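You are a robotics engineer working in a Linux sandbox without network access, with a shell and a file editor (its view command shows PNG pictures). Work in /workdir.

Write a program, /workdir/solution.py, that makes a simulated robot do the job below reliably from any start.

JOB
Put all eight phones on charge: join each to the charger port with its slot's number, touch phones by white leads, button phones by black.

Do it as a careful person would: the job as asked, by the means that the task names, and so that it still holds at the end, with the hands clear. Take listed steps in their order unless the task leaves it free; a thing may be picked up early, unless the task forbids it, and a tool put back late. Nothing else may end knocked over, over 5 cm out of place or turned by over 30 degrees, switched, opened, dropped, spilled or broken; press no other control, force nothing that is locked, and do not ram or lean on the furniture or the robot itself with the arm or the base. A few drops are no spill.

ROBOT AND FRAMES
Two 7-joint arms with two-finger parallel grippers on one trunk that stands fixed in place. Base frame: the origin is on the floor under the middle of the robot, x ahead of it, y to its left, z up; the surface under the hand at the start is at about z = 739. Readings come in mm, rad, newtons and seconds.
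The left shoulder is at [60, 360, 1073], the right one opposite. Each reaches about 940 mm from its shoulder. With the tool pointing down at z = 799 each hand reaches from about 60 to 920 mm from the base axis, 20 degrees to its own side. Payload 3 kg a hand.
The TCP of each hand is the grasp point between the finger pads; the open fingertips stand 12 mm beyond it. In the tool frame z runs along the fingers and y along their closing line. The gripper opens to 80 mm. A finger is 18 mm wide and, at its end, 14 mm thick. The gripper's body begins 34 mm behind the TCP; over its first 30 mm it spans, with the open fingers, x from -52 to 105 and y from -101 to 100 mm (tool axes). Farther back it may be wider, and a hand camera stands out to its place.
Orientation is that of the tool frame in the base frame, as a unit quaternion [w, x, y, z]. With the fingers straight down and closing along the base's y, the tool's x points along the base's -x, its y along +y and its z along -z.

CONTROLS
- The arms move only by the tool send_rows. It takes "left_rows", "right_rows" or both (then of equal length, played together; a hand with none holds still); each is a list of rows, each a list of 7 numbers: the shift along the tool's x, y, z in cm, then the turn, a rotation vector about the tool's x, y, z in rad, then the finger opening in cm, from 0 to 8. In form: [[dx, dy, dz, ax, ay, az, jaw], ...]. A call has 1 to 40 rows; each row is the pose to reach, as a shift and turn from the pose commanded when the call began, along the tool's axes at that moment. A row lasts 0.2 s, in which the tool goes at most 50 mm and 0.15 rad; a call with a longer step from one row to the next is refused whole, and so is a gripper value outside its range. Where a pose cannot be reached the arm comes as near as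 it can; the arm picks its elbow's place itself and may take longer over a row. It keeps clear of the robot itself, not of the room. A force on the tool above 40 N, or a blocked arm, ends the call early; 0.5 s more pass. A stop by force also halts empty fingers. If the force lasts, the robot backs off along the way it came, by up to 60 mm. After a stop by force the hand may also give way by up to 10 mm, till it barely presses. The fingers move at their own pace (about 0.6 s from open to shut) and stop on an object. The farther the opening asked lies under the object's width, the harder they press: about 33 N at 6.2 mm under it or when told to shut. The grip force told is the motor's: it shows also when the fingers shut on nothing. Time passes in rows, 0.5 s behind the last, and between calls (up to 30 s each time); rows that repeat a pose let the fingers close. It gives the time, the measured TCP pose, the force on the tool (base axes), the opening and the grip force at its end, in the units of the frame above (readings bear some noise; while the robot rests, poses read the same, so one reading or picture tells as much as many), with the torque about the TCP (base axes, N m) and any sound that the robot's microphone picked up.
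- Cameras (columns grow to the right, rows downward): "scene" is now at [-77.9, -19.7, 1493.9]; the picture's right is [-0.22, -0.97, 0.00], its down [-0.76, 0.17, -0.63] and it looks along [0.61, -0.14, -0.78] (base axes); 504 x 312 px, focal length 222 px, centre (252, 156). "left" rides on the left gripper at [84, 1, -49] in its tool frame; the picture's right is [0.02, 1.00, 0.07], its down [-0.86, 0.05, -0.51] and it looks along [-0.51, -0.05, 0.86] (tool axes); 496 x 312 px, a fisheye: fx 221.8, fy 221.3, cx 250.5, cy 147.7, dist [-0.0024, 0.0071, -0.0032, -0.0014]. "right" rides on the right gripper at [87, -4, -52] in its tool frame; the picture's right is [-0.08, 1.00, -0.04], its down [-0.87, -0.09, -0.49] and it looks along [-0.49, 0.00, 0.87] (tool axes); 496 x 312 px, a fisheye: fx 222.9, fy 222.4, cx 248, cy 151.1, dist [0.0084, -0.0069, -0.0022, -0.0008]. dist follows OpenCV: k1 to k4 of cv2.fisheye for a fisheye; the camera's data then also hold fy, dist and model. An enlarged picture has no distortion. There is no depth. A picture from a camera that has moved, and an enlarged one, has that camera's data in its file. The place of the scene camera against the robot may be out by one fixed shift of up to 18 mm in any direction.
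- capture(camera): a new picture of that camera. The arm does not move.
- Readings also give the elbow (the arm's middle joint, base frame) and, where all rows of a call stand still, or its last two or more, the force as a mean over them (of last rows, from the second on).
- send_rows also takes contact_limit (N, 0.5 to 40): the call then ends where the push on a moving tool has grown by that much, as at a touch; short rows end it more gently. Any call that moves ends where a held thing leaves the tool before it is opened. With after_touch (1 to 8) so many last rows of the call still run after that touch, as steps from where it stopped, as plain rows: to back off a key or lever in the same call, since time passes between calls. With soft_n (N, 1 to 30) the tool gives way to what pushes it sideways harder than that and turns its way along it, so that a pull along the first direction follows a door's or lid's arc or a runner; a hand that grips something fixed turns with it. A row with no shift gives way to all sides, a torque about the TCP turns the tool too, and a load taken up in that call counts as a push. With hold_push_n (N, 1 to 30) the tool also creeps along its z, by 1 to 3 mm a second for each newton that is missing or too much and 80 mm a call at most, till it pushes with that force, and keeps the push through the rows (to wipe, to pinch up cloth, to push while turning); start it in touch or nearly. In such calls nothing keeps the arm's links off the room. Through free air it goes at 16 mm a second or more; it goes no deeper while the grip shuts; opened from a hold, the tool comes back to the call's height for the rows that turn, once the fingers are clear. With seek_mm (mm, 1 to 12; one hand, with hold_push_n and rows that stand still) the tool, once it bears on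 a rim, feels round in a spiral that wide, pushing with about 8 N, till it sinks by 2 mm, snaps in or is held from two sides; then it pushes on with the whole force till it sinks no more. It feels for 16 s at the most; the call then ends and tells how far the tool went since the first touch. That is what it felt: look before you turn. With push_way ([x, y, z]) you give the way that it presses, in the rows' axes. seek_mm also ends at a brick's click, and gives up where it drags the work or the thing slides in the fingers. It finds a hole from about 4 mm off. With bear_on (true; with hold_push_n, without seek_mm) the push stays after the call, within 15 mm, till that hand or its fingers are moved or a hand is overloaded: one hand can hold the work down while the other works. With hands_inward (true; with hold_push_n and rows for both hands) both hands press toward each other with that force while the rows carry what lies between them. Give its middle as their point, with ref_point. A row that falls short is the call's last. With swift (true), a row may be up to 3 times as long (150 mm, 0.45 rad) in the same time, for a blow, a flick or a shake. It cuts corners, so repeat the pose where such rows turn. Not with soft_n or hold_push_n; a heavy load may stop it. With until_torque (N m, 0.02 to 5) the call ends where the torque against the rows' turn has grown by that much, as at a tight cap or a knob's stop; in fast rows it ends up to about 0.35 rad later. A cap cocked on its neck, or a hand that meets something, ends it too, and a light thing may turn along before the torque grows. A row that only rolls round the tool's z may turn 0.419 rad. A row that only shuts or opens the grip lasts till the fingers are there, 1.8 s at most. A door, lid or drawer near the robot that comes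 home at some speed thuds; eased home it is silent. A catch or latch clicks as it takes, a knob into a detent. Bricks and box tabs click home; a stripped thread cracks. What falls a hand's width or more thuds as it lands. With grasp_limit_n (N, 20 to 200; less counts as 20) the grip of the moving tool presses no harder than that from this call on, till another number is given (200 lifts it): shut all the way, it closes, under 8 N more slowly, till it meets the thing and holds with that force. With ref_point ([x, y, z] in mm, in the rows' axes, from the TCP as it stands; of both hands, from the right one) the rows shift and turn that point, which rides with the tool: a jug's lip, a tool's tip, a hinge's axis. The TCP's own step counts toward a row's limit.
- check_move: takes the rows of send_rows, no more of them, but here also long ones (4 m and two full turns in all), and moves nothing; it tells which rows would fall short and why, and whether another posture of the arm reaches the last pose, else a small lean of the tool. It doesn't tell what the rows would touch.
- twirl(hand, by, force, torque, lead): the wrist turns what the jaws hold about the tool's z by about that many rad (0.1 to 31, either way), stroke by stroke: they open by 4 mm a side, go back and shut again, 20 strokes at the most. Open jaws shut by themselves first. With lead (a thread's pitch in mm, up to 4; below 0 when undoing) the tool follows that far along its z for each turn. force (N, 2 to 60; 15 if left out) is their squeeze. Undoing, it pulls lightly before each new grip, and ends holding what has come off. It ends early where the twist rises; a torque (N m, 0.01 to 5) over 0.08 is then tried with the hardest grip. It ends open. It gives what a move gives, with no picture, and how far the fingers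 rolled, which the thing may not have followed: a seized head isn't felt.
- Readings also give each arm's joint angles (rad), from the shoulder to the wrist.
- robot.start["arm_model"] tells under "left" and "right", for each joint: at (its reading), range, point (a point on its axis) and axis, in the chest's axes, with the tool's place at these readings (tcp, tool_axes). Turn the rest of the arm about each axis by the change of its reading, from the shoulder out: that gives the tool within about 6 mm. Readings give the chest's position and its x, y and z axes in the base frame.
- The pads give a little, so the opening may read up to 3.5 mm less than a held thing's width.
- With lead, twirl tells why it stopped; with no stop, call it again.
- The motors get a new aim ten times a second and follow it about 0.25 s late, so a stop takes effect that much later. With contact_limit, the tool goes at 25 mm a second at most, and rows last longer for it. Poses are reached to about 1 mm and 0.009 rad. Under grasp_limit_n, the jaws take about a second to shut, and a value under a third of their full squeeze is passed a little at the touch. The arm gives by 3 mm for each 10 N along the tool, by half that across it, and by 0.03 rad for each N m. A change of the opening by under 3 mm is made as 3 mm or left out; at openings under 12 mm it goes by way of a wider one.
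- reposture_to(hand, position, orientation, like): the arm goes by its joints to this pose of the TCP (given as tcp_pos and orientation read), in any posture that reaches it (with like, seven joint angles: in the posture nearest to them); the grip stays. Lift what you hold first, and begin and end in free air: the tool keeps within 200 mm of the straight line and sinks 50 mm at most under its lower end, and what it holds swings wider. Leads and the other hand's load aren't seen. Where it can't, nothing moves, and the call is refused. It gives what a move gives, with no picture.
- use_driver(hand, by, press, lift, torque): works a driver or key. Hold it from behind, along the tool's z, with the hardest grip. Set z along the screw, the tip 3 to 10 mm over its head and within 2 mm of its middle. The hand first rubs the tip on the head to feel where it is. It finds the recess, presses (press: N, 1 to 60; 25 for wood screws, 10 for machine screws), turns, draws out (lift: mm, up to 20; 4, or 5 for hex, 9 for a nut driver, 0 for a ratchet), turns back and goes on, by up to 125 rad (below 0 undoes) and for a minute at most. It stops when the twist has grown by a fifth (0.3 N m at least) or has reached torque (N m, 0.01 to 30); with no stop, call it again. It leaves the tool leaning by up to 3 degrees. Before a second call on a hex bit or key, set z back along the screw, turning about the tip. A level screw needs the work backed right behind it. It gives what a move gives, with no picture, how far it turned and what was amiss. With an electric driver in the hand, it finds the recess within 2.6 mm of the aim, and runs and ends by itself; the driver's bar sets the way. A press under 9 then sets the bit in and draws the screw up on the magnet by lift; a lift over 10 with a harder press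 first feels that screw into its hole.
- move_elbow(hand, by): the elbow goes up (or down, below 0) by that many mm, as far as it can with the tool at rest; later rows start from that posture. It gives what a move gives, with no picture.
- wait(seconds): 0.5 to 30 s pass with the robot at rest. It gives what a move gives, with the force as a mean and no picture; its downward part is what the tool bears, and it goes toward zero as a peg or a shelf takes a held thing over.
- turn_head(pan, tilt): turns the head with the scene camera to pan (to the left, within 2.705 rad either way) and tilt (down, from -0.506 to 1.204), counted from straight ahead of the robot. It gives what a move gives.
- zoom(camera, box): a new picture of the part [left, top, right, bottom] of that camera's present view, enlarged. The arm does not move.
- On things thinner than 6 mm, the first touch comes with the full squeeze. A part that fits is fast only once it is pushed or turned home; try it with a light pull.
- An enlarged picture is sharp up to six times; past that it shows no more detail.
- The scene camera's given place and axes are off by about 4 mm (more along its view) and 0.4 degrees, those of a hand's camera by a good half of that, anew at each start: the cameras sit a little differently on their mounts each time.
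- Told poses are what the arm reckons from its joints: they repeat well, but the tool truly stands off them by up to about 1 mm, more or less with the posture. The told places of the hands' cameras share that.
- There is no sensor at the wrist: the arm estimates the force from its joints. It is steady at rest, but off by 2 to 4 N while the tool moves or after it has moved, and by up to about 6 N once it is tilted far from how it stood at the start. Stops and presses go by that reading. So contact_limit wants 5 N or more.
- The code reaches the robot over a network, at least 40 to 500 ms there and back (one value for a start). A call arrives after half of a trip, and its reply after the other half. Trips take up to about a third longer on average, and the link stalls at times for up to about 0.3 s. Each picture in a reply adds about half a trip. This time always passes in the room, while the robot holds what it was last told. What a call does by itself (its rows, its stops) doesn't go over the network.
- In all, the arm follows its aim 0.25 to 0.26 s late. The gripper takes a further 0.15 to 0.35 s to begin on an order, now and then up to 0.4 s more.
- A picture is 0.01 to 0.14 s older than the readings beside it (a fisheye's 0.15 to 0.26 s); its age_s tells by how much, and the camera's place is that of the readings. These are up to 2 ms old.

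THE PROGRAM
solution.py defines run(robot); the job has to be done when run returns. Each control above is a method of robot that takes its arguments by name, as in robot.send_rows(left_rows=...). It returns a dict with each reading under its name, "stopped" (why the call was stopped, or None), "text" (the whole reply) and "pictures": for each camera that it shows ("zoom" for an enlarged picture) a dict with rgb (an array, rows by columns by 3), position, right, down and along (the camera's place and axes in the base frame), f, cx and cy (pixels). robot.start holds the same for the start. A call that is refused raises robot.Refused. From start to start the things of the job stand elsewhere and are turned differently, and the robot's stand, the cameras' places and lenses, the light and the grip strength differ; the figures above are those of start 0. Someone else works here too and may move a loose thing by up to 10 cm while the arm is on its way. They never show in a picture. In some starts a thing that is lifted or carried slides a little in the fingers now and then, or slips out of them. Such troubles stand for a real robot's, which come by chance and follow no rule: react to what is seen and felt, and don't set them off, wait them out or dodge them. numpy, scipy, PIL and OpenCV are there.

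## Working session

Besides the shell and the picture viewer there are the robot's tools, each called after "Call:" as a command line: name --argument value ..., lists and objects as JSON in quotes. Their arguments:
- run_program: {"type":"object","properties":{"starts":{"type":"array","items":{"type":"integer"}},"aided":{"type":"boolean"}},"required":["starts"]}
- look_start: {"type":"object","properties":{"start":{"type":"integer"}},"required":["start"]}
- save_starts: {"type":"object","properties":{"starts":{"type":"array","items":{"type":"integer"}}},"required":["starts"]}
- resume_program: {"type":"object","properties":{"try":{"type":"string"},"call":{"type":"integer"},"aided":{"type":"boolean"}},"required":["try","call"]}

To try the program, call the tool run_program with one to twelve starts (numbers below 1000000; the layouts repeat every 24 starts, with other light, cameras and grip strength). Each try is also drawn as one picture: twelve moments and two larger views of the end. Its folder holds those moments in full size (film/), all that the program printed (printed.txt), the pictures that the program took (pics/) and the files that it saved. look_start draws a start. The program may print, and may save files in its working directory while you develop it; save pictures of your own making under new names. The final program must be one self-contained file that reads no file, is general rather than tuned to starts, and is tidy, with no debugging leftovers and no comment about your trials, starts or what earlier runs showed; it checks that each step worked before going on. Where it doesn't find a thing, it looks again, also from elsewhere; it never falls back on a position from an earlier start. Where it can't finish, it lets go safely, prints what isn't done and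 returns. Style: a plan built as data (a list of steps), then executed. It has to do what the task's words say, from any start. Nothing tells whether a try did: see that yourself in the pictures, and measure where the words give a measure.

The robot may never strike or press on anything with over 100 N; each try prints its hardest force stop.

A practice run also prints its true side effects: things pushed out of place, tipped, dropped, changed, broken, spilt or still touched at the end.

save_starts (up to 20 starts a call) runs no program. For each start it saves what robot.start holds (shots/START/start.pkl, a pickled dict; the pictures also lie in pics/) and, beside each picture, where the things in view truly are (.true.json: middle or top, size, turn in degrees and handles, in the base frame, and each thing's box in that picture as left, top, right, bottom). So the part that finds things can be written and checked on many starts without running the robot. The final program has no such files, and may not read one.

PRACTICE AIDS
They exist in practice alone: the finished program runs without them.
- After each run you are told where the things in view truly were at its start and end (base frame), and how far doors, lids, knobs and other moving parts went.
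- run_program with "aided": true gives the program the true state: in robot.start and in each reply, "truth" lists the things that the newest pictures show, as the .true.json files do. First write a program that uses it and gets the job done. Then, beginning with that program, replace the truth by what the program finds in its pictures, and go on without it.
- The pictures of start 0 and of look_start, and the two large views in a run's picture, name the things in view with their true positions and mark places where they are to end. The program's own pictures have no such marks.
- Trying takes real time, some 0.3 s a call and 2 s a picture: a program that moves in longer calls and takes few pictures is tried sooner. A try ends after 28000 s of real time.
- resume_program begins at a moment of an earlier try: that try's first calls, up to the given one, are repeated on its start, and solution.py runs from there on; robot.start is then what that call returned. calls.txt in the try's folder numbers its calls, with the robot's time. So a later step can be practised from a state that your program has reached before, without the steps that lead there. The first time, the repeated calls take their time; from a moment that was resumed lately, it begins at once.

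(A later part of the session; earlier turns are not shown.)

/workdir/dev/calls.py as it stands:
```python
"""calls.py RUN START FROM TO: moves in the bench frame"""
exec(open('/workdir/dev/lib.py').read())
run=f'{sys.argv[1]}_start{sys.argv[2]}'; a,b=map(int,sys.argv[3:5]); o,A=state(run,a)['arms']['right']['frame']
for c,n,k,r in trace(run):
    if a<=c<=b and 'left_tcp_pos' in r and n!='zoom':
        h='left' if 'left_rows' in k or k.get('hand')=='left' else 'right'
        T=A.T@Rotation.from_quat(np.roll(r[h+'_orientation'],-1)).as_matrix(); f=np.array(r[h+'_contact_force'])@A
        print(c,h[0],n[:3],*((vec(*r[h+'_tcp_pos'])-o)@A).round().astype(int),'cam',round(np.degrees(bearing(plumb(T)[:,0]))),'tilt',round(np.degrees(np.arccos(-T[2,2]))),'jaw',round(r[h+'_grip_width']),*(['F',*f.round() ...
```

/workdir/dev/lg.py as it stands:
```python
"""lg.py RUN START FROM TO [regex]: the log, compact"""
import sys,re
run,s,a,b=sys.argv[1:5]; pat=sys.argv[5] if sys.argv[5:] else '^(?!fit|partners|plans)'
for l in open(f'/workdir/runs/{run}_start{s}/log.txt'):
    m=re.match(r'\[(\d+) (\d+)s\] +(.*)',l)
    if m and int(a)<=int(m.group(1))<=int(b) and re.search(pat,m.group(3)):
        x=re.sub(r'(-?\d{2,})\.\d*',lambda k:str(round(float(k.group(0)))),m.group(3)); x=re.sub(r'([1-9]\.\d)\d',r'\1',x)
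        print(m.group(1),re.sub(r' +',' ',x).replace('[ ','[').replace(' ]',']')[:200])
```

```bash
cd /workdir && cat parts/50_arm.py
```

```text
# ---------------------------------------------------------------- moving an arm

BASE = (np.zeros(3), np.eye(3))
PARKED = vec(-0.75, -0.45, 0, 2.25, 0, 1.35, 0)


def rest_of_robot(own, other, frame):
    """What one arm keeps out of: trunk, head, the arms' bases and the parked other arm."""
    origin, axes = frame
    trunk = [(-150, 0, z, 35) for z in range(800, 1500, 60)] + [(-105, 0, 1490, 70)]
    balls = [ball((vec(*place) - origin) @ axes, radius) for *place, radius in trunk]
    balls += [ball(linkage.points[0] - drop * EZ, 105) for linkage in (own, other) for drop in range(0, 321, 80)]
    tcp, _, points, joint_axes = other.forward(PARKED[None])
    links = other.link_centres(points, joint_axes)[0]
    balls += [ball(shoulder + 60 * EZ, 165) for shoulder in links[:2]] + [ball(tcp[0] + 70 * EZ, 170)]
    return balls + [ball(centre, radius + 45) for centre, radius in zip(links, Linkage.LINK_RADII)]


def distinct(postures, costs, apart, most):
    """Indices of the cheapest postures that differ from each other."""
    kept, open_costs = [], costs.copy()
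    while len(kept) < most and np.isfinite(open_costs).any():
        kept.append(open_costs.argmin())
        open_costs[np.abs(postures - postures[kept[-1]]).max(1) < apart] = np.inf
    return kept


@dataclass
class Way:
    """A hand's poses: an exact path in to where it takes hold, then free air, then an exact path."""
    opening: list
    through: list
    ending: list
    away: np.ndarray = None   # where it lays a lead down: the direction away from the trailing cord


class Arm:
    """One arm with its camera, commanded in its own estimate of the bench frame."""

    def __init__(self, robot, name):
        self.robot, self.name = robot, name
        self.side = 1 if name == "left" else -1
        self.other = None
        self.reply = robot.start
        self.jaw = 80.0
        self.heard = ""
        self.mount_error = np.zeros(6)
        self.random = np.random.default_rng(0)
        self.set_frame(BASE)
        self.lens = robot.start["pictures"][name]
        camera = View(self.lens, BASE)
        self.lens_place = (camera.place - self.position) @ self.tool
        self.lens_axes = self.tool.T @ camera.axes

    def set_frame(self, frame):
        start = self.robot.start
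        chest = vec(*start["chest position"])
        self.frame = frame
        self.linkage = Linkage(start["arm_model"][self.name], chest, frame)
        self.position, self.tool = self.measured()
        other = Linkage(start["arm_model"]["right" if self.side > 0 else "left"], chest, frame)
        self.body = rest_of_robot(self.linkage, other, frame)

    def reading(self, what):
        return np.array(self.reply[f"{self.name}_{what}"], float)

    def measured(self):
        origin, axes = self.frame
        tool = Rotation.from_quat(np.roll(self.reading("orientation"), -1)).as_matrix()
        return (self.reading("tcp_pos") - origin) @ axes, axes.T @ tool

    @property
    def joints(self):
        return self.reading("joint angles")

    @property
    def opening(self):
        return float(self.reading("grip_width"))

    @property
    def force(self):
        return self.reading("contact_force") @ self.frame[1]

    @property
    def camera_place(self):
        return self.position + self.tool @ self.lens_place

    def look(self, point, radius):
        """An enlarged view of the surroundings of a point."""
        seen = ((point - self.position) @ self.tool - self.lens_place) @ self.lens_axes
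        off_axis = np.arctan2(np.hypot(*seen[:2]), seen[2])
        pixel = vec(self.lens["cx"], self.lens["cy"]) + self.lens["f"] * off_axis * unit(seen[:2])
        half = self.lens["f"] * np.arctan(radius / np.linalg.norm(seen))
        size = vec(*self.lens["rgb"].shape[1::-1])
        box = np.r_[np.clip(pixel - half, 0, size - 30), np.clip(pixel + half, 30, size)]
        reply = self.robot.zoom(camera=self.name, box=[int(round(v)) for v in box])
        return View(reply["pictures"]["zoom"], self.frame, self.mount_error)

    def rows(self, poses):
        rows, twist = [], np.zeros(3)
        for place, tool in poses:
            least = rotvec_of(self.tool.T @ tool)
            twist = min(least, least - 2 * np.pi * unit(least), key=lambda way: np.linalg.norm(way - twist))
            rows.append([*(place - self.position) @ self.tool / 10, *twist, self.jaw / 10])
        return {f"{self.name}_rows": np.array(rows).tolist()}

    def follow(self, poses, pace=20.0, jaw=None, rest=0, **options):
        """Go straight from pose to pose, at so many mm a row; False if stopped on the way."""
        self.jaw = self.jaw if jaw is None else jaw
        track = in_steps([(self.position, self.tool), *poses], pace, 0.11)[1:]
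        track += track[-1:] * rest
        for first in range(0, len(track), 24):
            part = track[first:first + 24]
            self.reply = self.robot.send_rows(**self.rows(part), **options)
            self.heard += self.reply.get("heard", "")
            if self.reply["stopped"] or "out of reach" in self.reply["text"]:
                if not self.reply["stopped"]: note("SHORT", self.reply["text"][:200], self.joints)  # dev
                self.position, self.tool = self.measured()
                return False
            self.position, self.tool = part[-1]
        return True

    def glide(self, *places, **options):
        return self.follow([(place, self.tool) for place in places or [self.position]], **options)

    def swing(self, q):
        """Go by the joints to a posture; False if refused or stopped."""
        position, tool = self.linkage.pose(q)
        origin, axes = self.frame
        quaternion = np.roll(Rotation.from_matrix(axes @ tool).as_quat(), 1)
        try:
            self.reply = self.robot.reposture_to(
                hand=self.name, position=(origin + axes @ position).tolist(),
                orientation=quaternion.tolist(), like=q.tolist())
        except self.robot.Refused:
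            note("  from", self.name, self.joints, "to", q, position)  # dev
            self.reply = {**self.reply, "stopped": None}
            return False
        self.heard += self.reply.get("heard", "")
        self.position, self.tool = self.measured() if self.reply["stopped"] else (position, tool)
        return not self.reply["stopped"]

    def spheres(self, q):
        tcp, tool, points, axes = self.linkage.forward(q)
        centres = np.concatenate([self.linkage.link_centres(points, axes), placed(HAND, tcp, tool)], 1)
        return centres, np.r_[Linkage.LINK_RADII, HAND[:, 3]]

    def bulk(self):
        """The arm as it stands, as obstacles for the other one."""
        centres, radii = self.spheres(self.joints[None])
        balls = [ball(centre, radius + 8) for centre, radius in zip(centres[0], radii) if radius > 15]
        gripper = [vec(0, y, -70) for y in (-72, -24, 24, 72)] + [vec(0, 0, -25)]
        return balls + [ball(self.position + self.tool @ place, 40) for place in gripper]

    def rooms(self, q, obstacles):
        """The gaps of each posture to the bench, to each obstacle and to the robot with its other arm parked."""
        centres, radii = self.spheres(q)
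        links = np.arange(len(radii)) < len(Linkage.LINK_RADII)
        padded = radii + 10 * links
        rooms = [(centres[..., 2] - padded).min(1) + 3, *gaps(centres, padded, obstacles),
                 gap(centres[:, links], radii[links], [OVER_PHONES])]
        centres, radii = centres[:, radii > 15], radii[radii > 15]
        from_shoulder = np.linalg.norm(centres[:, None, 8:] - centres[:, :2, None], axis=-1)
        rooms += [(from_shoulder - radii[8:]).min((1, 2)) - 93, gap(centres[:, 4:], radii[4:], self.body)]
        return np.column_stack(rooms)

    def room(self, q, obstacles):
        return self.rooms(q, obstacles).min(1)

    def strains(self, q, track, obstacles=FIXTURES, least_room=0):
        """How hard rows along the track would be from each posture; endless if they would fail."""
        worst = np.zeros(len(q))
        for pose in track if len(q) else ():
            was, (q, good) = q, self.linkage.inverse(q, *pose, 6)
            good &= (np.abs(q - was).max(1) < 0.7) & (self.room(q, obstacles) > least_room)
            worst = np.maximum(worst, np.where(good, self.linkage.strain(q), np.inf))
            if np.isinf(worst).all():
                break
        return worst

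    def postures(self, poses, obstacles=FIXTURES):
        """Postures at the first pose from which rows lead on through the rest, the handiest first."""
        linkage, track = self.linkage, in_steps(poses, 40, 0.25)
        if min(hand_gap(pose, obstacles) for pose in track) <= 0:
            return np.zeros((0, 7))
        seeds = np.vstack([self.joints, self.joints + self.random.normal(0, 0.7, (24, 7)),
                           self.random.uniform(linkage.low, linkage.high, (70, 7))]).clip(linkage.low, linkage.high)
        q = np.vstack([q[good] for q, good in (linkage.inverse(seeds, *track[0], 35, ease) for ease in (0, 0.1))])
        costs = 8 * self.strains(q, track, obstacles) + np.linalg.norm(q - self.joints, axis=1)
        return q[distinct(q, costs, 0.25, 20)]

    def plans(self, way, last=None):
        """Chains of postures from where the way's opening begins to where its ending does, and their costs."""
        linkage = self.linkage
        if not len(self.postures(way.opening[-1:])):
            return np.zeros((0, 1, 7)), vec()
        last = self.postures(way.ending) if last is None else last[None]
        chains, costs = last[:, None], self.strains(last, in_steps(way.ending, 40, 0.25), least_room=-6)
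        stations = in_steps([way.opening[0], *way.through, way.ending[0]], 125, 0.55)[:-1]
        for index, (place, tool) in list(enumerate(stations))[::-1]:
            if not len(chains):
                break
            parents = np.arange(240) % len(chains)
            wild = self.random.uniform(0, 1, (2, 240, 1)) * (np.arange(240) >= len(chains))[:, None]
            chains, costs = chains[parents], costs[parents]
            jitter = wild[0] * self.random.normal(0, 0.5, (240, 7))
            tilts = wild[1] * self.random.normal(0, 0.25 * (index > 0), (240, 3))
            q, good = linkage.inverse(chains[:, 0] + jitter, place, turn(tilts) @ tool, 11)
            step = np.abs(q - chains[:, 0]).max(1)
            room = np.minimum(self.room(q, FIXTURES), self.room((q + chains[:, 0]) / 2, FIXTURES))
            tolls = (0.05 * (linkage.strain(q) + step ** 2) + 0.3 * np.linalg.norm(tilts, axis=1)
                     + 0.002 * (25 - room).clip(0))
            costs = np.where(good & (step < 0.9) & (room > 0), costs + tolls, np.inf)
            kept = distinct(q, costs, 0.3, 40)
            chains, costs = np.concatenate([q[kept, None], chains[kept]], 1), costs[kept]
        costs = costs + self.strains(chains[:, 0], in_steps(way.opening, 40, 0.25))
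        kept = distinct(chains[:, 0], costs, 0.1, 30)
        return chains[kept], costs[kept]

    def onward(self, through, ending):
        """A chain of postures from here through free air to where the ending begins; empty if there is none."""
        chains, _ = self.plans(Way(ending, through[::-1], [(self.position, self.tool)]), self.joints)
        return list(chains[0][-2::-1]) if len(chains) else []

    def route(self, goal, obstacles, margin):
        """A few postures that lead to the goal, found on a roadmap of raised postures between.

        The obstacles begin with the fixtures, which always get a wide berth.
        """
        linkage, random = self.linkage, self.random
        ends = np.array([self.joints, goal])
        tips, end_rooms = linkage.forward(ends)[0], self.rooms(ends, obstacles)
        margins = np.where(np.arange(end_rooms.shape[1]) <= len(FIXTURES), 16 + margin / 2, margin)
        share = random.uniform(-0.3, 1.3, (70, 1)).clip(0, 1)
        wild = random.uniform(0, 1, (70, 1)) ** 2
        places = tips[0] + share * (tips[1] - tips[0]) + wild * random.normal(0, 100, (70, 3))
        places[:, 2] = random.uniform(places[:, 2].clip(0, 420), 480)
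        nodes = ends[0] + share * (ends[1] - ends[0]) + wild * random.normal(0, 0.7, (70, 7))
        nodes = linkage.inverse(nodes.clip(linkage.low, linkage.high), places, None, 16, 0.05)[0]
        nodes = np.vstack([ends, nodes[(self.rooms(nodes, obstacles) > margins).all(1)]])

        def passable(start, end):
            q = np.linspace(start, end, 3 + int(np.abs(end - start).max() / 0.06))
            tcp, tool = linkage.forward(q)[:2]
            needed = (end_rooms - 3 + 0.1 * np.linalg.norm(tcp[:, None] - tips, axis=-1, keepdims=True)).min(1)
            stray = np.linalg.norm(tcp[:, None] - np.linspace(tcp[0], tcp[-1], 20), axis=-1).min(1)
            return (stray.max() < 130 and tool[:, 2, 2].max() < max(0, *tool[[0, -1], 2, 2] + 0.05)
                    and tcp[:, 2].min() > tcp[[0, -1], 2].min() - 30
                    and (self.rooms(q, obstacles) >= np.minimum(needed, margins)).all())

        tolls = 0.25 + 2 * linkage.strain(nodes)
        lengths = np.linalg.norm(nodes[:, None] - nodes, axis=-1) + tolls + tolls[:, None]
        while True:
            toward_goal = dijkstra(lengths, indices=1, return_predecessors=True)[1]
            way = [0]
            while way[-1] != 1:
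                if toward_goal[way[-1]] < 0:
                    return None
                way.append(toward_goal[way[-1]])
            shut = [(i, j) for i, j in zip(way, way[1:]) if not passable(nodes[i], nodes[j])]
            if not shut:
                return nodes[way[1:]]
            for i, j in shut:
                lengths[i, j] = lengths[j, i] = 0

    def edge_over(self, q, obstacles):
        """Go by rows to where a posture has the tool, if that way is free."""
        pose = self.linkage.pose(q)
        passed = [self.joints[None]]
        for step in in_steps([(self.position, self.tool), pose], 20, 0.11):
            passed.append(self.linkage.inverse(passed[-1], *step, 6)[0])
        rooms = self.rooms(np.vstack(passed), obstacles)
        note("edge_over", rooms.min(), passed[-1][0] - q)  # dev
        return (rooms > np.minimum(10, rooms[[0, -1]].min(0) - 3)).all() and self.follow([pose])

    def can_follow(self, poses, least_room=-6):
        poses = [(self.position, self.tool), *poses]
        if np.isinf(self.strains(self.joints[None], in_steps(poses, 40, 0.25), least_room=least_room)[0]):
            return False
        reply = self.robot.check_move(**self.rows(in_steps(poses, 1000, 0.6)[1:41]))
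        if "every row" not in reply["text"]: note("CANNOT", reply["text"])  # dev
        return "fall short" not in reply["text"]

    def travel(self, goals, obstacles=WITH_CORDS):
        """Go through free air to one of the postures."""
        obstacles = obstacles + self.other.bulk()
        for goal in goals[:3]:
            for margin in (20, 20, 12, 5, 0):
                stops = self.route(goal, obstacles, margin)
                if stops is None:
                    note("no route", margin, self.joints, goal)  # dev
                    continue
                if all(self.swing(q) or not self.reply["stopped"] and self.edge_over(q, obstacles) for q in stops):
                    return True
                if self.reply["stopped"]:
                    raise Setback(f"the {self.name} arm met something on its way")
                if margin < 20:
                    break
        return False

    def park(self):
        for obstacles in (WITH_CORDS, WITH_CORDS, FIXTURES, FIXTURES):
            if np.abs(self.joints - PARKED).max() < 0.2 or self.travel([PARKED] * 2, obstacles):
                return
            note("NOPARK", self.name, self.position)  # dev
            self.glide(self.position + vec(-15, 15 * self.side, 50), pace=5, contact_limit=10)
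        raise Setback(f"the {self.name} arm finds no way back")

    def set_out(self, way, chains, costs):
        """Go to the beginning of a way; returns the chain of postures that leads on from there, if any."""
        costs = costs + np.linalg.norm(chains[:, 0] - self.joints, axis=1) / 10
        for chain in chains[distinct(chains[:, 0], costs, 0.4, 3)]:
            if self.travel(chain[:1]) and self.can_follow(way.opening[1:]):
                return list(chain)
        return []


def best_plans(choices):
    """Of some arms with a way each, those that have plans, with these; an easy one ends the search."""
    found = []
    for arm, way in choices:
        chains, costs = arm.plans(way)
        note("plans", arm.name, costs[:3])  # dev
        if len(costs):
            found.append((arm, way, chains, costs))
            if costs[0] < 0.4 + 0.1 * len(found):
                break
    return sorted(found, key=lambda plan: plan[3][0])


def begin(arm, way):
    """Go to the beginning of a way; returns the chain of postures that leads on from there."""
    for plan in best_plans([(arm, way)] * 3):
        chain = arm.set_out(*plan[1:])
        if chain:
            return chain
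    raise Setback(f"the {arm.name} hand finds no way for the plug")
```

```bash
cd /workdir && python dev/lg.py 031 49 300 361 | cut -c1-150; python dev/lg.py 031 49 480 536 | cut -c1-150;  python dev/lg.py 031 60 380 480 | cut -c1-150; python dev/calls.py 031 60 412 436
```

```text
312 watch 1.4 [52 180 195] [0.02 0.43 0.78 2.1 0.15 0.44 -1.0]
316 mouth [0.03 -0.1 0.11] 0.69
316 mouth [0.28 -0.14 0.19] 0.68
320 mouth [0.03 -0.1 0.11] 0.48
320 mouth [0.3 -0.14 0.19] 0.64
326 probe (0, 0) 2.6 [0.41 0.08 8.9] [-0.02 0.08 -2.6]
327 push 3.7 [0.16 1.0 15] 15
328 push 5.6 [0.06 1.1 16] 15
329 push 9.0 [0.58 1.3 14] 15
329 SEATED 16 (0, 0) 9.0 12 [-0.13 0.25 -9.0]
350 identify black 9.5 0.97 is 9.5 0.42 0.52 [-55 105 8.3] [93 -9.0 -84]
351 identify black 9.5 0.77 is 9.5 0.25 0.26 [-50 -47 7.3] [-93 -3.8 87]
351 plugs [(9.5, -55, 105, 93, -84, 0.97)]
351 free end [-55 105 8.3] 93 off [25 -20 8.3]
351 front 9.5 [-55 105 8.3] 93 [(0, -1), (0, -1), (0, -1), (0, -1), (0, -1)]
351 NOROOM 0
351 UNPLUG
358 closed right None 3.6 40 [-2.8 -1.1 0.1]
359 HEARD send_rows pop
360 SETBACK the lead's free end could not be taken
360 PUT DOWN right 3.6 [-85 120 0.]
486 watch 1.4 [52 180 195] [-0.21 0.56 1.0 2.1 -0.21 0.44 -0.77]
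490 mouth [0.02 0.4 0.01] 0.68
490 mouth [0.36 -0.09 0.07] 0.69
494 mouth [0.06 0.11 0.2] 0.66
494 mouth [0.43 -0.08 0.02] 0.66
500 probe (0, 0) 3.2 [1.7 1. 6.2] [-0.21 -0. -3.2]
501 push 4.5 [-0.03 1.3 13] 15
502 push 7.0 [-0. 1.7 13] 15
503 push 9.0 [-0.56 2.4 18] 15
503 SEATED 16 (0, 0) 9.0 15 [-0.12 -0.04 -9.0]
524 identify black 9.5 0.97 is 9.5 0.32 0.48 [-47 108 6.9] [101 -2.1 39]
525 identify black 16 0.80 is 16 0.46 0.36 [-98 117 4.9] [-6.8 7.3 42]
526 identify black 16 0.74 is 16 0.14 0.13 [-64 -99 5.5] [-8.5 4.7 -41]
526 plugs [(16, -98, 117, -7, 42, 0.8), (9.5, -47, 108, 101, 39, 0.97)]
526 free end [-47 108 6.9] 101 off [7.9 -17 6.9]
526 front 9.5 [-47 108 6.9] 101 [(0, -9), (0, -9), (0, -10), (0, -10), (0, -11)]
526 NOROOM 0
526 UNPLUG
533 closed right None 4.0 39 [-1.4 -0.62 0.7]
534 HEARD send_rows pop
535 SETBACK the lead's free end could not be taken
535 PUT DOWN right 3.6 [-85 120 0.]
380 STEP connect 6
388 identify black 16 0.81 is 16 0.35 0.31 [-134 -102 4.1] [-173 11 42]
389 identify black 16 0.78 is 16 0.16 0.15 [-62 -102 5.0] [-5.6 6.8 -41]
389 plugs []
397 identify black 16 0.98 is 16 0.55 0.30 [-84 -209 4.7] [101 8.4 9.5]
398 identify black 9.5 0.97 is 9.5 0.44 0.53 [-77 -137 6.3] [103 0.64 4.3]
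399 identify black 16 0.97 is 16 0.50 0.28 [-121 -131 6.1] [100 1.6 -32]
400 identify black 9.5 0.97 is 9.5 0.42 0.52 [-40 -200 6.2] [104 1.1 91]
401 identify black 16 0.85 is 16 0.30 0.23 [-39 0.16 6.2] [-86 1.3 -1.4]
402 identify black 16 0.74 is 16 0.21 0.19 [-89 100 3.2] [166 16 -63]
402 plugs [(16, -84, -209, 101, 10, 0.98), (16, -121, -131, 100, -32, 0.97), (9.5, -77, -137, 103, 4, 0.97), (9.5, -40, -200, 104, 91, 0.97)]
402 CROSSED [-121 -131 6.1] 229 246
402 CROSSED [-84 -209 4.7] 103 121
404 reach right black 16 [-13 -396 4.7] -153 hold 216 0.00 0 to [-85 70 12]
404 move_lead right black 16 
407 touch -0.43 [-1.1 -0.43 0.3]
409 closed right None 1.8 37 [0.14 -0.39 1.]
432 HEARD reposture_to thud, thud
439 identify black 16 0.81 is 16 0.35 0.30 [-136 -103 3.8] [-171 13 43]
440 identify black 16 0.78 is 16 0.16 0.14 [-61 -100 4.1] [-8.0 12 62]
440 plugs []
448 identify black 16 0.97 is 16 0.50 0.29 [-121 -132 4.9] [101 7.4 11]
449 identify black 9.5 0.97 is 9.5 0.43 0.53 [-77 -138 6.3] [103 0.77 4.3]
450 identify black 16 0.82 is 16 0.29 0.23 [-39 2.2 6.6] [-85 -0.92 -7.1]
450 plugs [(16, -121, -132, 101, 11, 0.97), (9.5, -77, -138, 103, 4, 0.97)]
454 reach left black 16 [-119 -143 4.9] 101 hold 11 0 0 to [-85 199 12]
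454 move_lead left black 16 
459 lies black 16 0.97 is 16 0.39 0.22 [-120 -132 0.65] [98 8.3 -4.9]
462 touch 0.17 [-1.6 -1.1 -1.9]
464 closed left None 15 37 [0.98 -1.6 -1.4]
412 r rep -14 -397 193 cam -153 tilt 0 jaw 2  
413 r rep -13 -397 275 cam -153 tilt 0 jaw 2  
414 r rep -70 -396 275 cam -158 tilt 0 jaw 2  
415 r rep -73 -278 275 cam -159 tilt 0 jaw 2  
416 r rep -76 -160 275 cam -160 tilt 0 jaw 2  
417 r rep -79 -41 275 cam -162 tilt 0 jaw 2  
418 r rep -82 77 275 cam -163 tilt 0 jaw 2  
419 r rep -85 196 275 cam -164 tilt 0 jaw 2  
420 r rep -85 195 275 cam -164 tilt 0 jaw 2  
421 r rep -85 195 200 cam -164 tilt 0 jaw 2  
422 r rep -85 133 135 cam -164 tilt 0 jaw 2  
423 r rep -85 70 72 cam -164 tilt 0 jaw 2  
424 r sen -85 70 13 cam -164 tilt 0 jaw 2  
425 r sen -84 70 13 cam -164 tilt 0 jaw 20  
426 r sen -86 69 23 cam -164 tilt 0 jaw 20  
427 r sen -86 70 23 cam -164 tilt 0 jaw 80  
429 r sen -85 15 54 cam -164 tilt 0 jaw 80  
430 r sen -85 14 112 cam -164 tilt 0 jaw 80  
431 r rep -85 5 219 cam -172 tilt 13 jaw 80  
432 r rep -75 -527 447 cam 143 tilt 0 jaw 80 thud, thud 
433 l rep 0 216 390 cam 90 tilt 12 jaw 19  
```

```bash
cd /workdir && cat parts/40_view.py parts/65_chart.py; cat dev/ch.py
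```

```text
# ---------------------------------------------------------------- pictures

def sample(image, pixels):
    """The image's values between its pixels, for columns and rows (..., 2)."""
    flat = pixels.reshape(-1, 2).astype(np.float32)
    padded = np.resize(flat, (-(-len(flat) // 1024), 1024, 2))
    values = cv2.remap(image, padded, None, cv2.INTER_LINEAR, borderMode=cv2.BORDER_REPLICATE)
    return values.reshape(-1, *image.shape[2:])[:len(flat)].reshape(pixels.shape[:-1] + image.shape[2:])


class View:
    """An undistorted picture whose camera is placed in a given frame."""

    def __init__(self, picture, frame, mount_error=np.zeros(6)):
        origin, axes = frame
        told = np.column_stack([picture["right"], picture["down"], picture["along"]])
        self.picture = picture
        self.axes = axes.T @ told @ turn(mount_error[3:])
        self.place = (picture["position"] + told @ mount_error[:3] - origin) @ axes
        self.focal = picture["f"]
        self.middle = vec(picture["cx"], picture["cy"]) - 0.5
        self.size = vec(*picture["rgb"].shape[1::-1])
        self.blurred = {}
        self.keen = False   # whether faint edges count nearly as much as strong ones

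    def take_away(self, background):
        """Leave only what differs from an earlier view of the same box."""
        now, before = (np.sqrt(np.float32(view.picture["rgb"])) for view in (self, background))
        self.picture, self.blurred = {**self.picture, "rgb": (10 + now - before).clip(0) ** 2}, {}

    def pixels(self, points):
        seen = (points - self.place) @ self.axes
        return self.middle + self.focal * seen[..., :2] / np.maximum(seen[..., 2:], 1)

    def shows(self, points, border=1):
        pixels = self.pixels(points)
        return ((pixels >= border) & (pixels <= self.size - 1 - border)).all(-1)

    def scale(self, point):
        """Pixels to a mm at a point."""
        return self.focal / np.linalg.norm(point - self.place)

    def at_pixels(self, pixels, blur):
        if blur not in self.blurred:
            self.blurred[blur] = cv2.GaussianBlur(self.picture["rgb"].astype(np.float32), (0, 0), blur)
        return sample(self.blurred[blur], pixels)

    def colours(self, points):
        return self.at_pixels(self.pixels(points), 0.7)

    def edge_fit(self, edges, width):
        """From 0 to 1: how plainly the colour changes within so many mm of each edge (n, m, 2, 3)."""
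        blur = max(width, 0.2 * self.keen) * self.scale(edges.mean((0, 1, 2)))
        blur = 1.5 ** round(np.log(np.clip(blur, 1, 12)) / np.log(1.5))
        ends = self.pixels(edges)
        run = ends[..., 1:, :] - ends[..., :1, :]
        across = unit(run[..., ::-1] * (1, -1)) * blur
        along = ends[..., :1, :] + run * vec(0.125, 0.375, 0.625, 0.875)[:, None]
        sides = [np.sqrt(self.at_pixels(along + way * across, blur)) for way in (-1, 1)]
        step = np.linalg.norm((sides[0] - sides[1]).mean(-2), axis=-1)
        return step ** 2 / (step ** 2 + 0.25) if self.keen else step / (step + 1.5)

    def nearest_steps(self, edges):
        """For each edge: the pixel near its middle where the colour steps, and the way across, by its worth."""
        ends = self.pixels(edges)
        run = ends[:, 1] - ends[:, 0]
        across, offsets = unit(run[:, ::-1] * (1, -1)), span(5, 0.25)
        along = ends[:, :1] + run[:, None] * np.linspace(0.05, 0.95, 16)[:, None]
        profiles = self.at_pixels(along[:, None] + offsets[:, None, None] * across[:, None, None], 0.7).mean(2)
        steps = np.linalg.norm(profiles[:, 8:] - profiles[:, :-8], axis=-1)
        peak = (steps - 0.6 * steps.max(1, keepdims=True)).clip(0) + 1e-9
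        strength = np.ptp(steps, axis=1) * np.linalg.norm(run, axis=1).clip(0, 30) / 30
        worth = strength / np.hypot(strength, 20) * self.shows(edges.mean(1), 6)
        return ends.mean(1) + across * (peak @ offsets[4:-4] / peak.sum(1))[:, None], across * worth[:, None]


def fit_outline(views, outline, limits, reach, doubts=0.01):
    """The values within their limits whose outline lies best on the views' edges, and how well.

    outline maps a view and values (n, k) to edges (n, m, 2, 3); reach tells how many mm it may be off;
    doubts tell how much worse each value counts at its limit.
    """
    random = np.random.default_rng(0)
    tries = random.uniform(-1, 1, ((1200 if views[0].keen else 500) * len(limits), len(limits)))
    for width in np.geomspace(max(reach / 12, 0.3), 0.04, 4 * len(limits)):
        scores = np.mean([view.edge_fit(outline(view, tries * limits), width).mean(1) for view in views], 0)
        best = tries[np.argsort(np.sum(doubts * tries ** 2, 1) - scores)[:20]]
        base, one, another = best[random.integers(20, size=(3, 250))]
        jitter = random.normal(0, width / reach, base.shape)
        tries = np.vstack([best, np.clip(base + 0.6 * (one - another) + jitter, -1, 1)])

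    def misses(shares, steps):
        middles = [view.pixels(outline(view, shares[None] * limits)[0]).mean(1) for view in views]
        return np.concatenate([*(((middle - pixel) * across).sum(1)
                                 for middle, (pixel, across) in zip(middles, steps)), 0.5 * shares])

    shares = best[0]
    for _ in range(3):
        steps = [view.nearest_steps(outline(view, shares[None] * limits)[0]) for view in views]
        shares = least_squares(misses, shares, args=(steps,), bounds=(-1.5, 1.5), loss="cauchy", f_scale=0.5).x
    return shares * limits, scores.max()


def charger_pattern(step):
    """The charger's top from above: white, with dark ports and numbers, on a darker bench."""
    x, y = np.moveaxis(grid(span(42, step), span(150, step)), -1, 0)
    off_port = np.where(np.abs(y) < 120, np.abs(y % 30 - 15), 99)
    pattern = np.where((np.abs(x + 3) < 27) & (np.abs(y) < 127), 1.0, 0.25)
    pattern[(np.abs(x) < 3) & (off_port < 6.5)] = 0.1
    pattern[(np.abs(x + 18) < 9) & (off_port < 4.5)] = 0.4
    return cv2.GaussianBlur(pattern.astype(np.float32), (0, 0), 0.8)


def match_charger(view, around, reach, yaws, rises, step):
    """Likeness, and the bench frame within the view's frame, of the best match."""
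    pattern = charger_pattern(step)
    plane = grid(span(reach[0] + 42, step), span(reach[1] + 150, step), [CHARGER_TOP])[:, :, 0]
    best = (-1.0, None)
    for yaw in yaws:
        axes = turn(EZ * yaw)
        for rise in rises:
            points = plane @ axes.T + around + rise * EZ
            whiteness = view.colours(points).min(-1)
            likeness = cv2.matchTemplate(whiteness, pattern, cv2.TM_CCOEFF_NORMED)
            i, j = np.unravel_index(likeness.argmax(), likeness.shape)
            top = points[i + pattern.shape[0] // 2, j + pattern.shape[1] // 2]
            if likeness[i, j] > best[0] and view.shows(top):
                best = (float(likeness[i, j]), (top - CHARGER_TOP * EZ, axes))
    return best


# ---------------------------------------------------------------- finding the leads

MAP = grid(np.arange(-230, 330), np.arange(-520, 520), [4])[:, :, 0]
OVER_LANE, OVER_SIDE, OVER_BACK = vec(0, 215, 390), vec(110, 230, 390), vec(185, 90, 410)


def hidden(points, eye, boxes):
    """Which points have one of the boxes between them and the eye."""
    result = np.zeros(points.shape[:-1], bool)
    for row in boxes:
        ends = [(row[:3] + way * (row[3:6] + 2) - points) / (eye - points + 1e-6) for way in (-1, 1)]
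        result |= np.minimum(*ends).max(-1).clip(0) < np.maximum(*ends).min(-1)
    return result


def plug_pattern(kind, on_edge):
    """Points on and around a lying plug, and how much of each it covers."""
    width, pin_width = (kind.thick + 1, kind.pin_thick + 1) if on_edge else (kind.width, kind.pin_width)
    points = grid(np.arange(-46, 23), span(14, 1), [0]).reshape(-1, 3)
    x, y = points[:, 0], np.abs(points[:, 1])
    half = np.select([x > kind.pin, x > 0, x >= -BODY, x >= -BODY - SLEEVE],
                     [-9, pin_width / 2, width / 2 + 0.3, 2.8], 1.7)
    cover = cv2.GaussianBlur(np.clip(half - y + 0.5, 0, 1).reshape(69, 29), (0, 0), 0.9).ravel()
    near = (x < kind.pin + 8) & (y < np.where(x < -BODY - SLEEVE, 7, width / 2 + 5))
    return points[near], cover[near]


class Chart:
    """The bench from above, a pixel to the mm, with the leads that stand out from it."""

    def __init__(self, views):
        image, total = np.zeros(MAP.shape), np.zeros(MAP.shape[:2])
        for view in views:
            pixels = view.pixels(MAP)
            weight = np.clip(np.minimum(pixels, view.size - 1 - pixels).min(-1) / 30, 0, 1)
            weight *= (view.focal / 500) ** 4
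            image += view.at_pixels(pixels, 0.7) * weight[..., None]
            total += weight
        eye = views[0].place
        self.side = int(np.sign(eye[1]))
        screens = [*CHARGER, RACK, *PHONES + ball((BODY + SLEEVE) * EZ, 0), MAINS_CORD]
        self.seen = (total > 0) & ~hidden(MAP, eye, screens)
        self.seen &= MAP[..., 1] * self.side > np.where(MAP[..., 0] < -30, -110, -40)
        self.bench = self.seen & ((MAP[..., :2] > BENCH_TOP[0]) & (MAP[..., :2] < BENCH_TOP[1])).all(-1)
        self.image = image / (total[..., None] + 1e-9)
        red, green, blue = np.moveaxis(np.log(self.image + 8), -1, 0)
        self.bright = self.standing_out((green + blue) / 2)
        self.dark = self.standing_out(-red)
        self.grey = self.standing_out(blue - red)
        self.cords = {"white": self.bright.clip(0, 1),
                      "black": np.sqrt(self.dark.clip(0) * (self.grey + 0.03).clip(0))}
        covered = (self.bright > 0.45) | (self.grey * (self.dark.clip(0) + 0.3) > 0.08)
        self.clutter = np.float32(covered & self.bench)
        self.chargers, self.ends, self.traced = [], [], {}

    def standing_out(self, layer):
        """A layer less the bare bench around each point."""
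        usual = np.median(layer[self.bench])
        coded = np.where(self.bench, np.clip(128 + 110 * (layer - usual), 0, 255),
                         255 * (MAP.sum(-1) % 2))
        ground = (cv2.medianBlur(coded.astype(np.uint8), 51) - 127.5) / 110 + usual
        return ((layer - ground) * self.seen).astype(np.float32)

    @staticmethod
    def read(layer, points):
        return sample(layer, (points - MAP[0, 0])[..., 1::-1])

    def plug_near(self, spot, kind, colour, on_edge):
        """The plug of that kind which matches best around a spot."""
        layer = self.bright if colour == "white" else self.grey
        points, cover = plug_pattern(kind, on_edge)
        points = points + BODY / 2 * EX
        yaw = 0.0
        for shifts, turns, stride in ((grid(span(21, 3), span(2, 2), [0]), span(180, 10), 3),
                                      (grid(span(2, 1), span(1.5, 0.75), [0]), span(8, 2), 1)):
            shifts, yaws = shifts.reshape(-1, 3), yaw + np.radians(turns)
            across = np.swapaxes(turn(yaws[:, None] * EZ), 1, 2)
            values = self.read(layer, spot + (shifts[:, None] + points[::stride]) @ across[:, None])
            values = values.clip(-0.05)
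            likeness = (unit(values - values.mean(-1, keepdims=True))
                        @ unit(cover[::stride] - cover[::stride].mean()))
            i, j = np.unravel_index(likeness.argmax(), likeness.shape)
            spot, yaw = spot + shifts[j] @ across[i], yaws[i]
        place = vec(*spot[:2], kind.thick / 2) + BODY / 2 * heading(yaw)
        return Plug(kind, colour, place, yaw, likeness[i, j])

    def likely_plugs(self, colour):
        """What looks like loose plugs of one colour."""
        layer, faintest = (self.bright, 0.4) if colour == "white" else (self.grey, 0.1)
        disc = cv2.getStructuringElement(cv2.MORPH_ELLIPSE, (7, 7))
        thick = cv2.GaussianBlur(cv2.morphologyEx(layer * self.bench, cv2.MORPH_OPEN, disc), (0, 0), 6)
        peaks = (thick == cv2.dilate(thick, np.ones((9, 9)))) & (thick > faintest / 2)
        found = [self.plug_near(spot, kind, colour, on_edge)
                 for spot in MAP[peaks][np.argsort(-thick[peaks])[:40]]
                 for kind in (CHARGER_PLUG, PHONE_PLUGS[colour]) for on_edge in (False, True)]
        kept = []
        for plug in sorted(found, key=lambda plug: -plug.likeness):
            tail = plug.at(np.arange(-45, -10)[:, None])
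            is_white = np.median(self.read(self.bright, tail)) > 0.45
            apart = [np.linalg.norm(plug.at(-BODY / 2) - other.at(-BODY / 2)) for other in kept]
            whole = self.read(np.float32(self.seen), plug.at(vec(3, -12, -27)[:, None])).min() > 0.5
            if plug.likeness > 0.72 and whole and is_white == (colour == "white") and min(apart, default=99) > 10:
                kept.append(plug)
        return kept

    def trace(self, plug, end=None):
        """The cord from a plug on, in steps of 4 mm, and how plainly it shows (up to an end plug)."""
        layer, in_sight = self.cords[plug.colour], np.float32(self.bench)
        full = np.median(self.read(layer, plug.at(-BODY - SLEEVE - np.arange(8)[:, None]))) + 1e-3
        tracks, angles, scores = plug.at(-BODY - SLEEVE)[None, None], vec(plug.yaw + np.pi), vec(0)
        bends, last_bends, arrivals = span(0.45, 0.05), vec(0), []
        for step in range(1, int(CORD / 4) + 5):
            tried = angles[:, None] + bends
            points, aside = tracks[:, -1:] + 4 * heading(tried), 4 * heading(tried + np.pi / 2)
            on, left, right = (np.minimum(self.read(layer, points + way * aside) / full, 1.1)
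                               for way in (0, 1, -1))
            gain = np.where(self.read(in_sight, points) > 0.5, on - 0.4 * np.minimum(left, right), 0.55)
            totals = scores[:, None] + gain - 2 * bends ** 2 - 12 * (bends - last_bends[:, None]) ** 2
            if end:
                to_go = np.linalg.norm(points - end.at(-BODY - SLEEVE), axis=-1)
                totals -= 0.3 * (to_go - max(CORD + 8 - 4 * step, 5)).clip(0)
            order = np.argsort(-totals, axis=None)[:4000]
            cells = np.rint(np.dstack([points[..., :2] / 2.5, tried / 0.2])).reshape(-1, 3)[order]
            order = order[np.sort(np.unique(cells @ (1e6, 1e3, 1), return_index=True)[1])[:700]]
            i, j = np.unravel_index(order, totals.shape)
            tracks = np.concatenate([tracks[i], points[i, j, None]], 1)
            angles, scores, last_bends = tried[i, j], totals[i, j], bends[j]
            if end and abs(4 * step - CORD) < 20:
                there = (to_go[i, j] < 5) & (np.cos(angles - end.yaw) > 0.8)
                arrivals += list(zip(tracks[there], scores[there] / step))
        return max(arrivals, key=lambda arrival: arrival[1], default=(tracks[0], 0.0))

    def cord(self, plug):
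        """Points along a plug and its cord, 4 mm apart."""
        if plug not in self.traced:
            self.traced[plug] = np.vstack([plug.at(-np.arange(0, BODY + SLEEVE, 4)[:, None]), self.trace(plug)[0]])
        return self.traced[plug]

    def partner(self, plug):
        """The end that the cord from a charger plug leads to, if it shows."""
        scores = {end: self.trace(plug, end)[1] for end in self.ends}
        note("partners", plug.place[:2].round(), [round(float(t), 2) for t in scores.values()])  # dev
        return max((end for end in scores if scores[end] > 0.7), key=scores.get, default=None)

    def others(self, plug):
        """Where leads lie, but for the one with this plug."""
        cord, layer = self.cord(plug), self.clutter.copy()
        far_plug = cord[-1] + unit(cord[-1] - cord[-5]) * vec(-12, 24)[:, None]
        for line, width in ((cord, 8), (plug.at(vec(8, -20)[:, None]), 22), (far_plug, 22)):
            cv2.polylines(layer, [np.int32(np.rint(line - MAP[0, 0]))[:, 1::-1].copy()], False, 0, width)
        return layer

    def crossings(self, plug):
        """How far behind a plug's front other leads lie on its lead, or may do so."""
        cord = self.cord(plug)
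        line = np.linspace(cord[:-1], cord[1:], 4, False, axis=1).reshape(-1, 3)
        aside = np.cross(EZ, unit(np.gradient(line, axis=0)))
        layer = self.cords[plug.colour]
        alike = self.others(plug) * (layer > 0.5 * np.median(self.read(layer, line)))
        left, right = (self.read(alike, line + way * aside) > 0.5 for way in (7, -7))
        crossed = (left | right) & np.all([np.convolve(side, np.ones(61), "same") > 1 for side in (left, right)], 0)
        if plug.colour == "black":
            section = self.read(self.bright * self.bench, line + span(2, 1)[:, None, None] * aside)
            crossed |= (section.max(0) > 0.45) & (section.min(0) > 0.2 * np.median(section.min(0)))
        return 4 + np.flatnonzero(crossed[4:int(CORD)])

    def littered(self, centre, yaw, along, across, but=None):
        """How many square mm of leads lie in two strips beside a line, but for the lead with a given plug."""
        points = grid(np.arange(*along), np.r_[np.arange(*across), -np.arange(*across)], [0])
        points = centre + points.reshape(-1, 3) @ turn(EZ * yaw).T
        return int(np.sum(self.read(self.others(but) if but else self.clutter, points) > 0.5))


def survey(arms, side, stand, colour):
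    """Chart one side of the bench with its plugs of one colour, by that side's arm if it reaches the stand."""
    pose = stand * (1, side, 1), attitude(side * np.pi / 2, 0.2)
    tiles = [(50, 200, 340), (-75, 90, 165), (-75, 340, 165), (180, 340, 165), (200, 120, 165)]
    for arm in sorted(arms, key=lambda arm: arm.side != side):
        goals = arm.postures([pose], WITH_CORDS)
        if len(goals):
            arm.other.park()
        if arm.travel(goals):
            chart = Chart([arm.look(vec(x, side * y, 0), radius) for x, y, radius in tiles])
            cv2.imwrite(f"chart{'RLL'[side + 1]}{CALLS[0]:04d}.png", chart.image[::-1, ::-1, ::-1].astype(np.uint8))  # dev
            for likely in chart.likely_plugs(colour)[:6]:
                plug, score = recognise([arm.look(likely.at(-10), 60)], likely, vec(5, 3, 0, 1.57, 0.2, 0.12))
                if plug.likeness + score > 1.25:
                    (chart.chargers if plug.kind is CHARGER_PLUG else chart.ends).append(replace(plug, pitch=0.0))
            note("plugs", [(p.kind.width, *p.place[:2].round().astype(int).tolist(), round(np.degrees(p.yaw)), round(np.degrees(p.roll)), round(float(p.likeness), 2)) for p in chart.chargers + chart.ends])  # dev
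            return chart
    return None


"""ch.py RUN COLS SCALE start:call ...: the latest charts up to these calls"""
import sys,glob,cv2,numpy as np
run,cols,sc=sys.argv[1],int(sys.argv[2]),float(sys.argv[3]); ims=[]
for a in sys.argv[4:]:
    s,cs=a.split(':')
    for c in cs.split(','):
        f=[f for f in sorted(glob.glob(f'/workdir/runs/{run}_start{s}/chart*.png'),key=lambda f:f[-8:]) if int(f[-8:-4])<=int(c)][-1]
        im=cv2.imread(f); left=f[-9]!='R'
        im=im[10:540,50:600] if left else im[10:540,440:990]
        im=cv2.resize((255*(im/255.)**0.7).astype(np.uint8),None,fx=sc,fy=sc,interpolation=cv2.INTER_AREA); cv2.putText(im,f'{s}:{int(f[-8:-4])}',(4,14),0,.5,(0,255,255),1); ims.append(im)
H,W=ims[0].shape[:2]; o=np.zeros((-(-len(ims)//cols)*(H+2),cols*(W+2),3),np.uint8)
for k,i in enumerate(ims): o[k//cols*(H+2):k//cols*(H+2)+H,k%cols*(W+2):k%cols*(W+2)+W]=i
cv2.imwrite('/workdir/pics/a.png',o)
```

```bash
cd /workdir && python dev/ch.py 031 3 0.8 49:351,526 60:402,439 48:638 52:3320; python dev/lg.py 031 52 3290 3332 | cut -c1-150; python dev/lg.py 031 49 230 300 "far end|plugs|reach"| cut -c1-150;  python dev/lg.py 031 49 400 470 "far end|plugs|reach"| cut -c1-150
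```

```text
3305 identify white 12 0.97 is 12 0.57 0.63 [-101 247 5.9] [119 2.6 -74]
3306 identify white 16 0.82 is 16 0.65 0.41 [-53 105 5.6] [-128 4.2 2.9]
3307 identify white 12 0.72 is 12 0.39 0.41 [-85 40 8.0] [-107 -7.3 66]
3307 plugs [(16, -53, 105, -128, 3, 0.82), (12, -101, 247, 119, -74, 0.97)]
3314 identify white 12 0.93 is 12 0.58 0.61 [-100 247 5.2] [120 5.8 85]
3315 identify white 12 0.74 is 16 0.58 0.40 [-53 105 5.4] [-129 4.9 0.12]
3315 plugs [(16, -53, 105, -129, 0, 0.74), (12, -100, 247, 120, 85, 0.93)]
3323 identify white 16 0.96 is 16 0.73 0.47 [29 -192 6.9] [71 -1.9 0.98]
3324 identify white 12 0.95 is 12 0.64 0.73 [67 -208 7.5] [66 -5.1 -1.5]
3324 plugs [(16, 29, -192, 71, 1, 0.96), (12, 67, -208, 66, -2, 0.95)]
3324 UNPLUG
3330 closed right None 4.1 29 [0.17 0.51 -2.5]
3331 HEARD send_rows pop
3332 SETBACK the lead's free end could not be taken
3332 PUT DOWN right 4.1 [-85 120 0.]
259 plugs [(16, -114, 236, -77, 28, 0.98), (9.5, -22, 215, -92, 18, 0.95)]
259 far end [-80 125 0.]
262 reach left black 16 [-114 234 6.6] -77 hold -2.0 0 -0.10 to [-99 272 452]
438 plugs [(16, -74, 210, 69, 5, 0.98), (16, -93, 110, 15, -56, 0.93), (9.5, -48, 9, -8, 28, 0.92)]
438 far end [-55 125 0.]
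441 reach left black 16 [-74 211 6.1] 69 hold -2.0 0 -0.10 to [-99 272 452]
```

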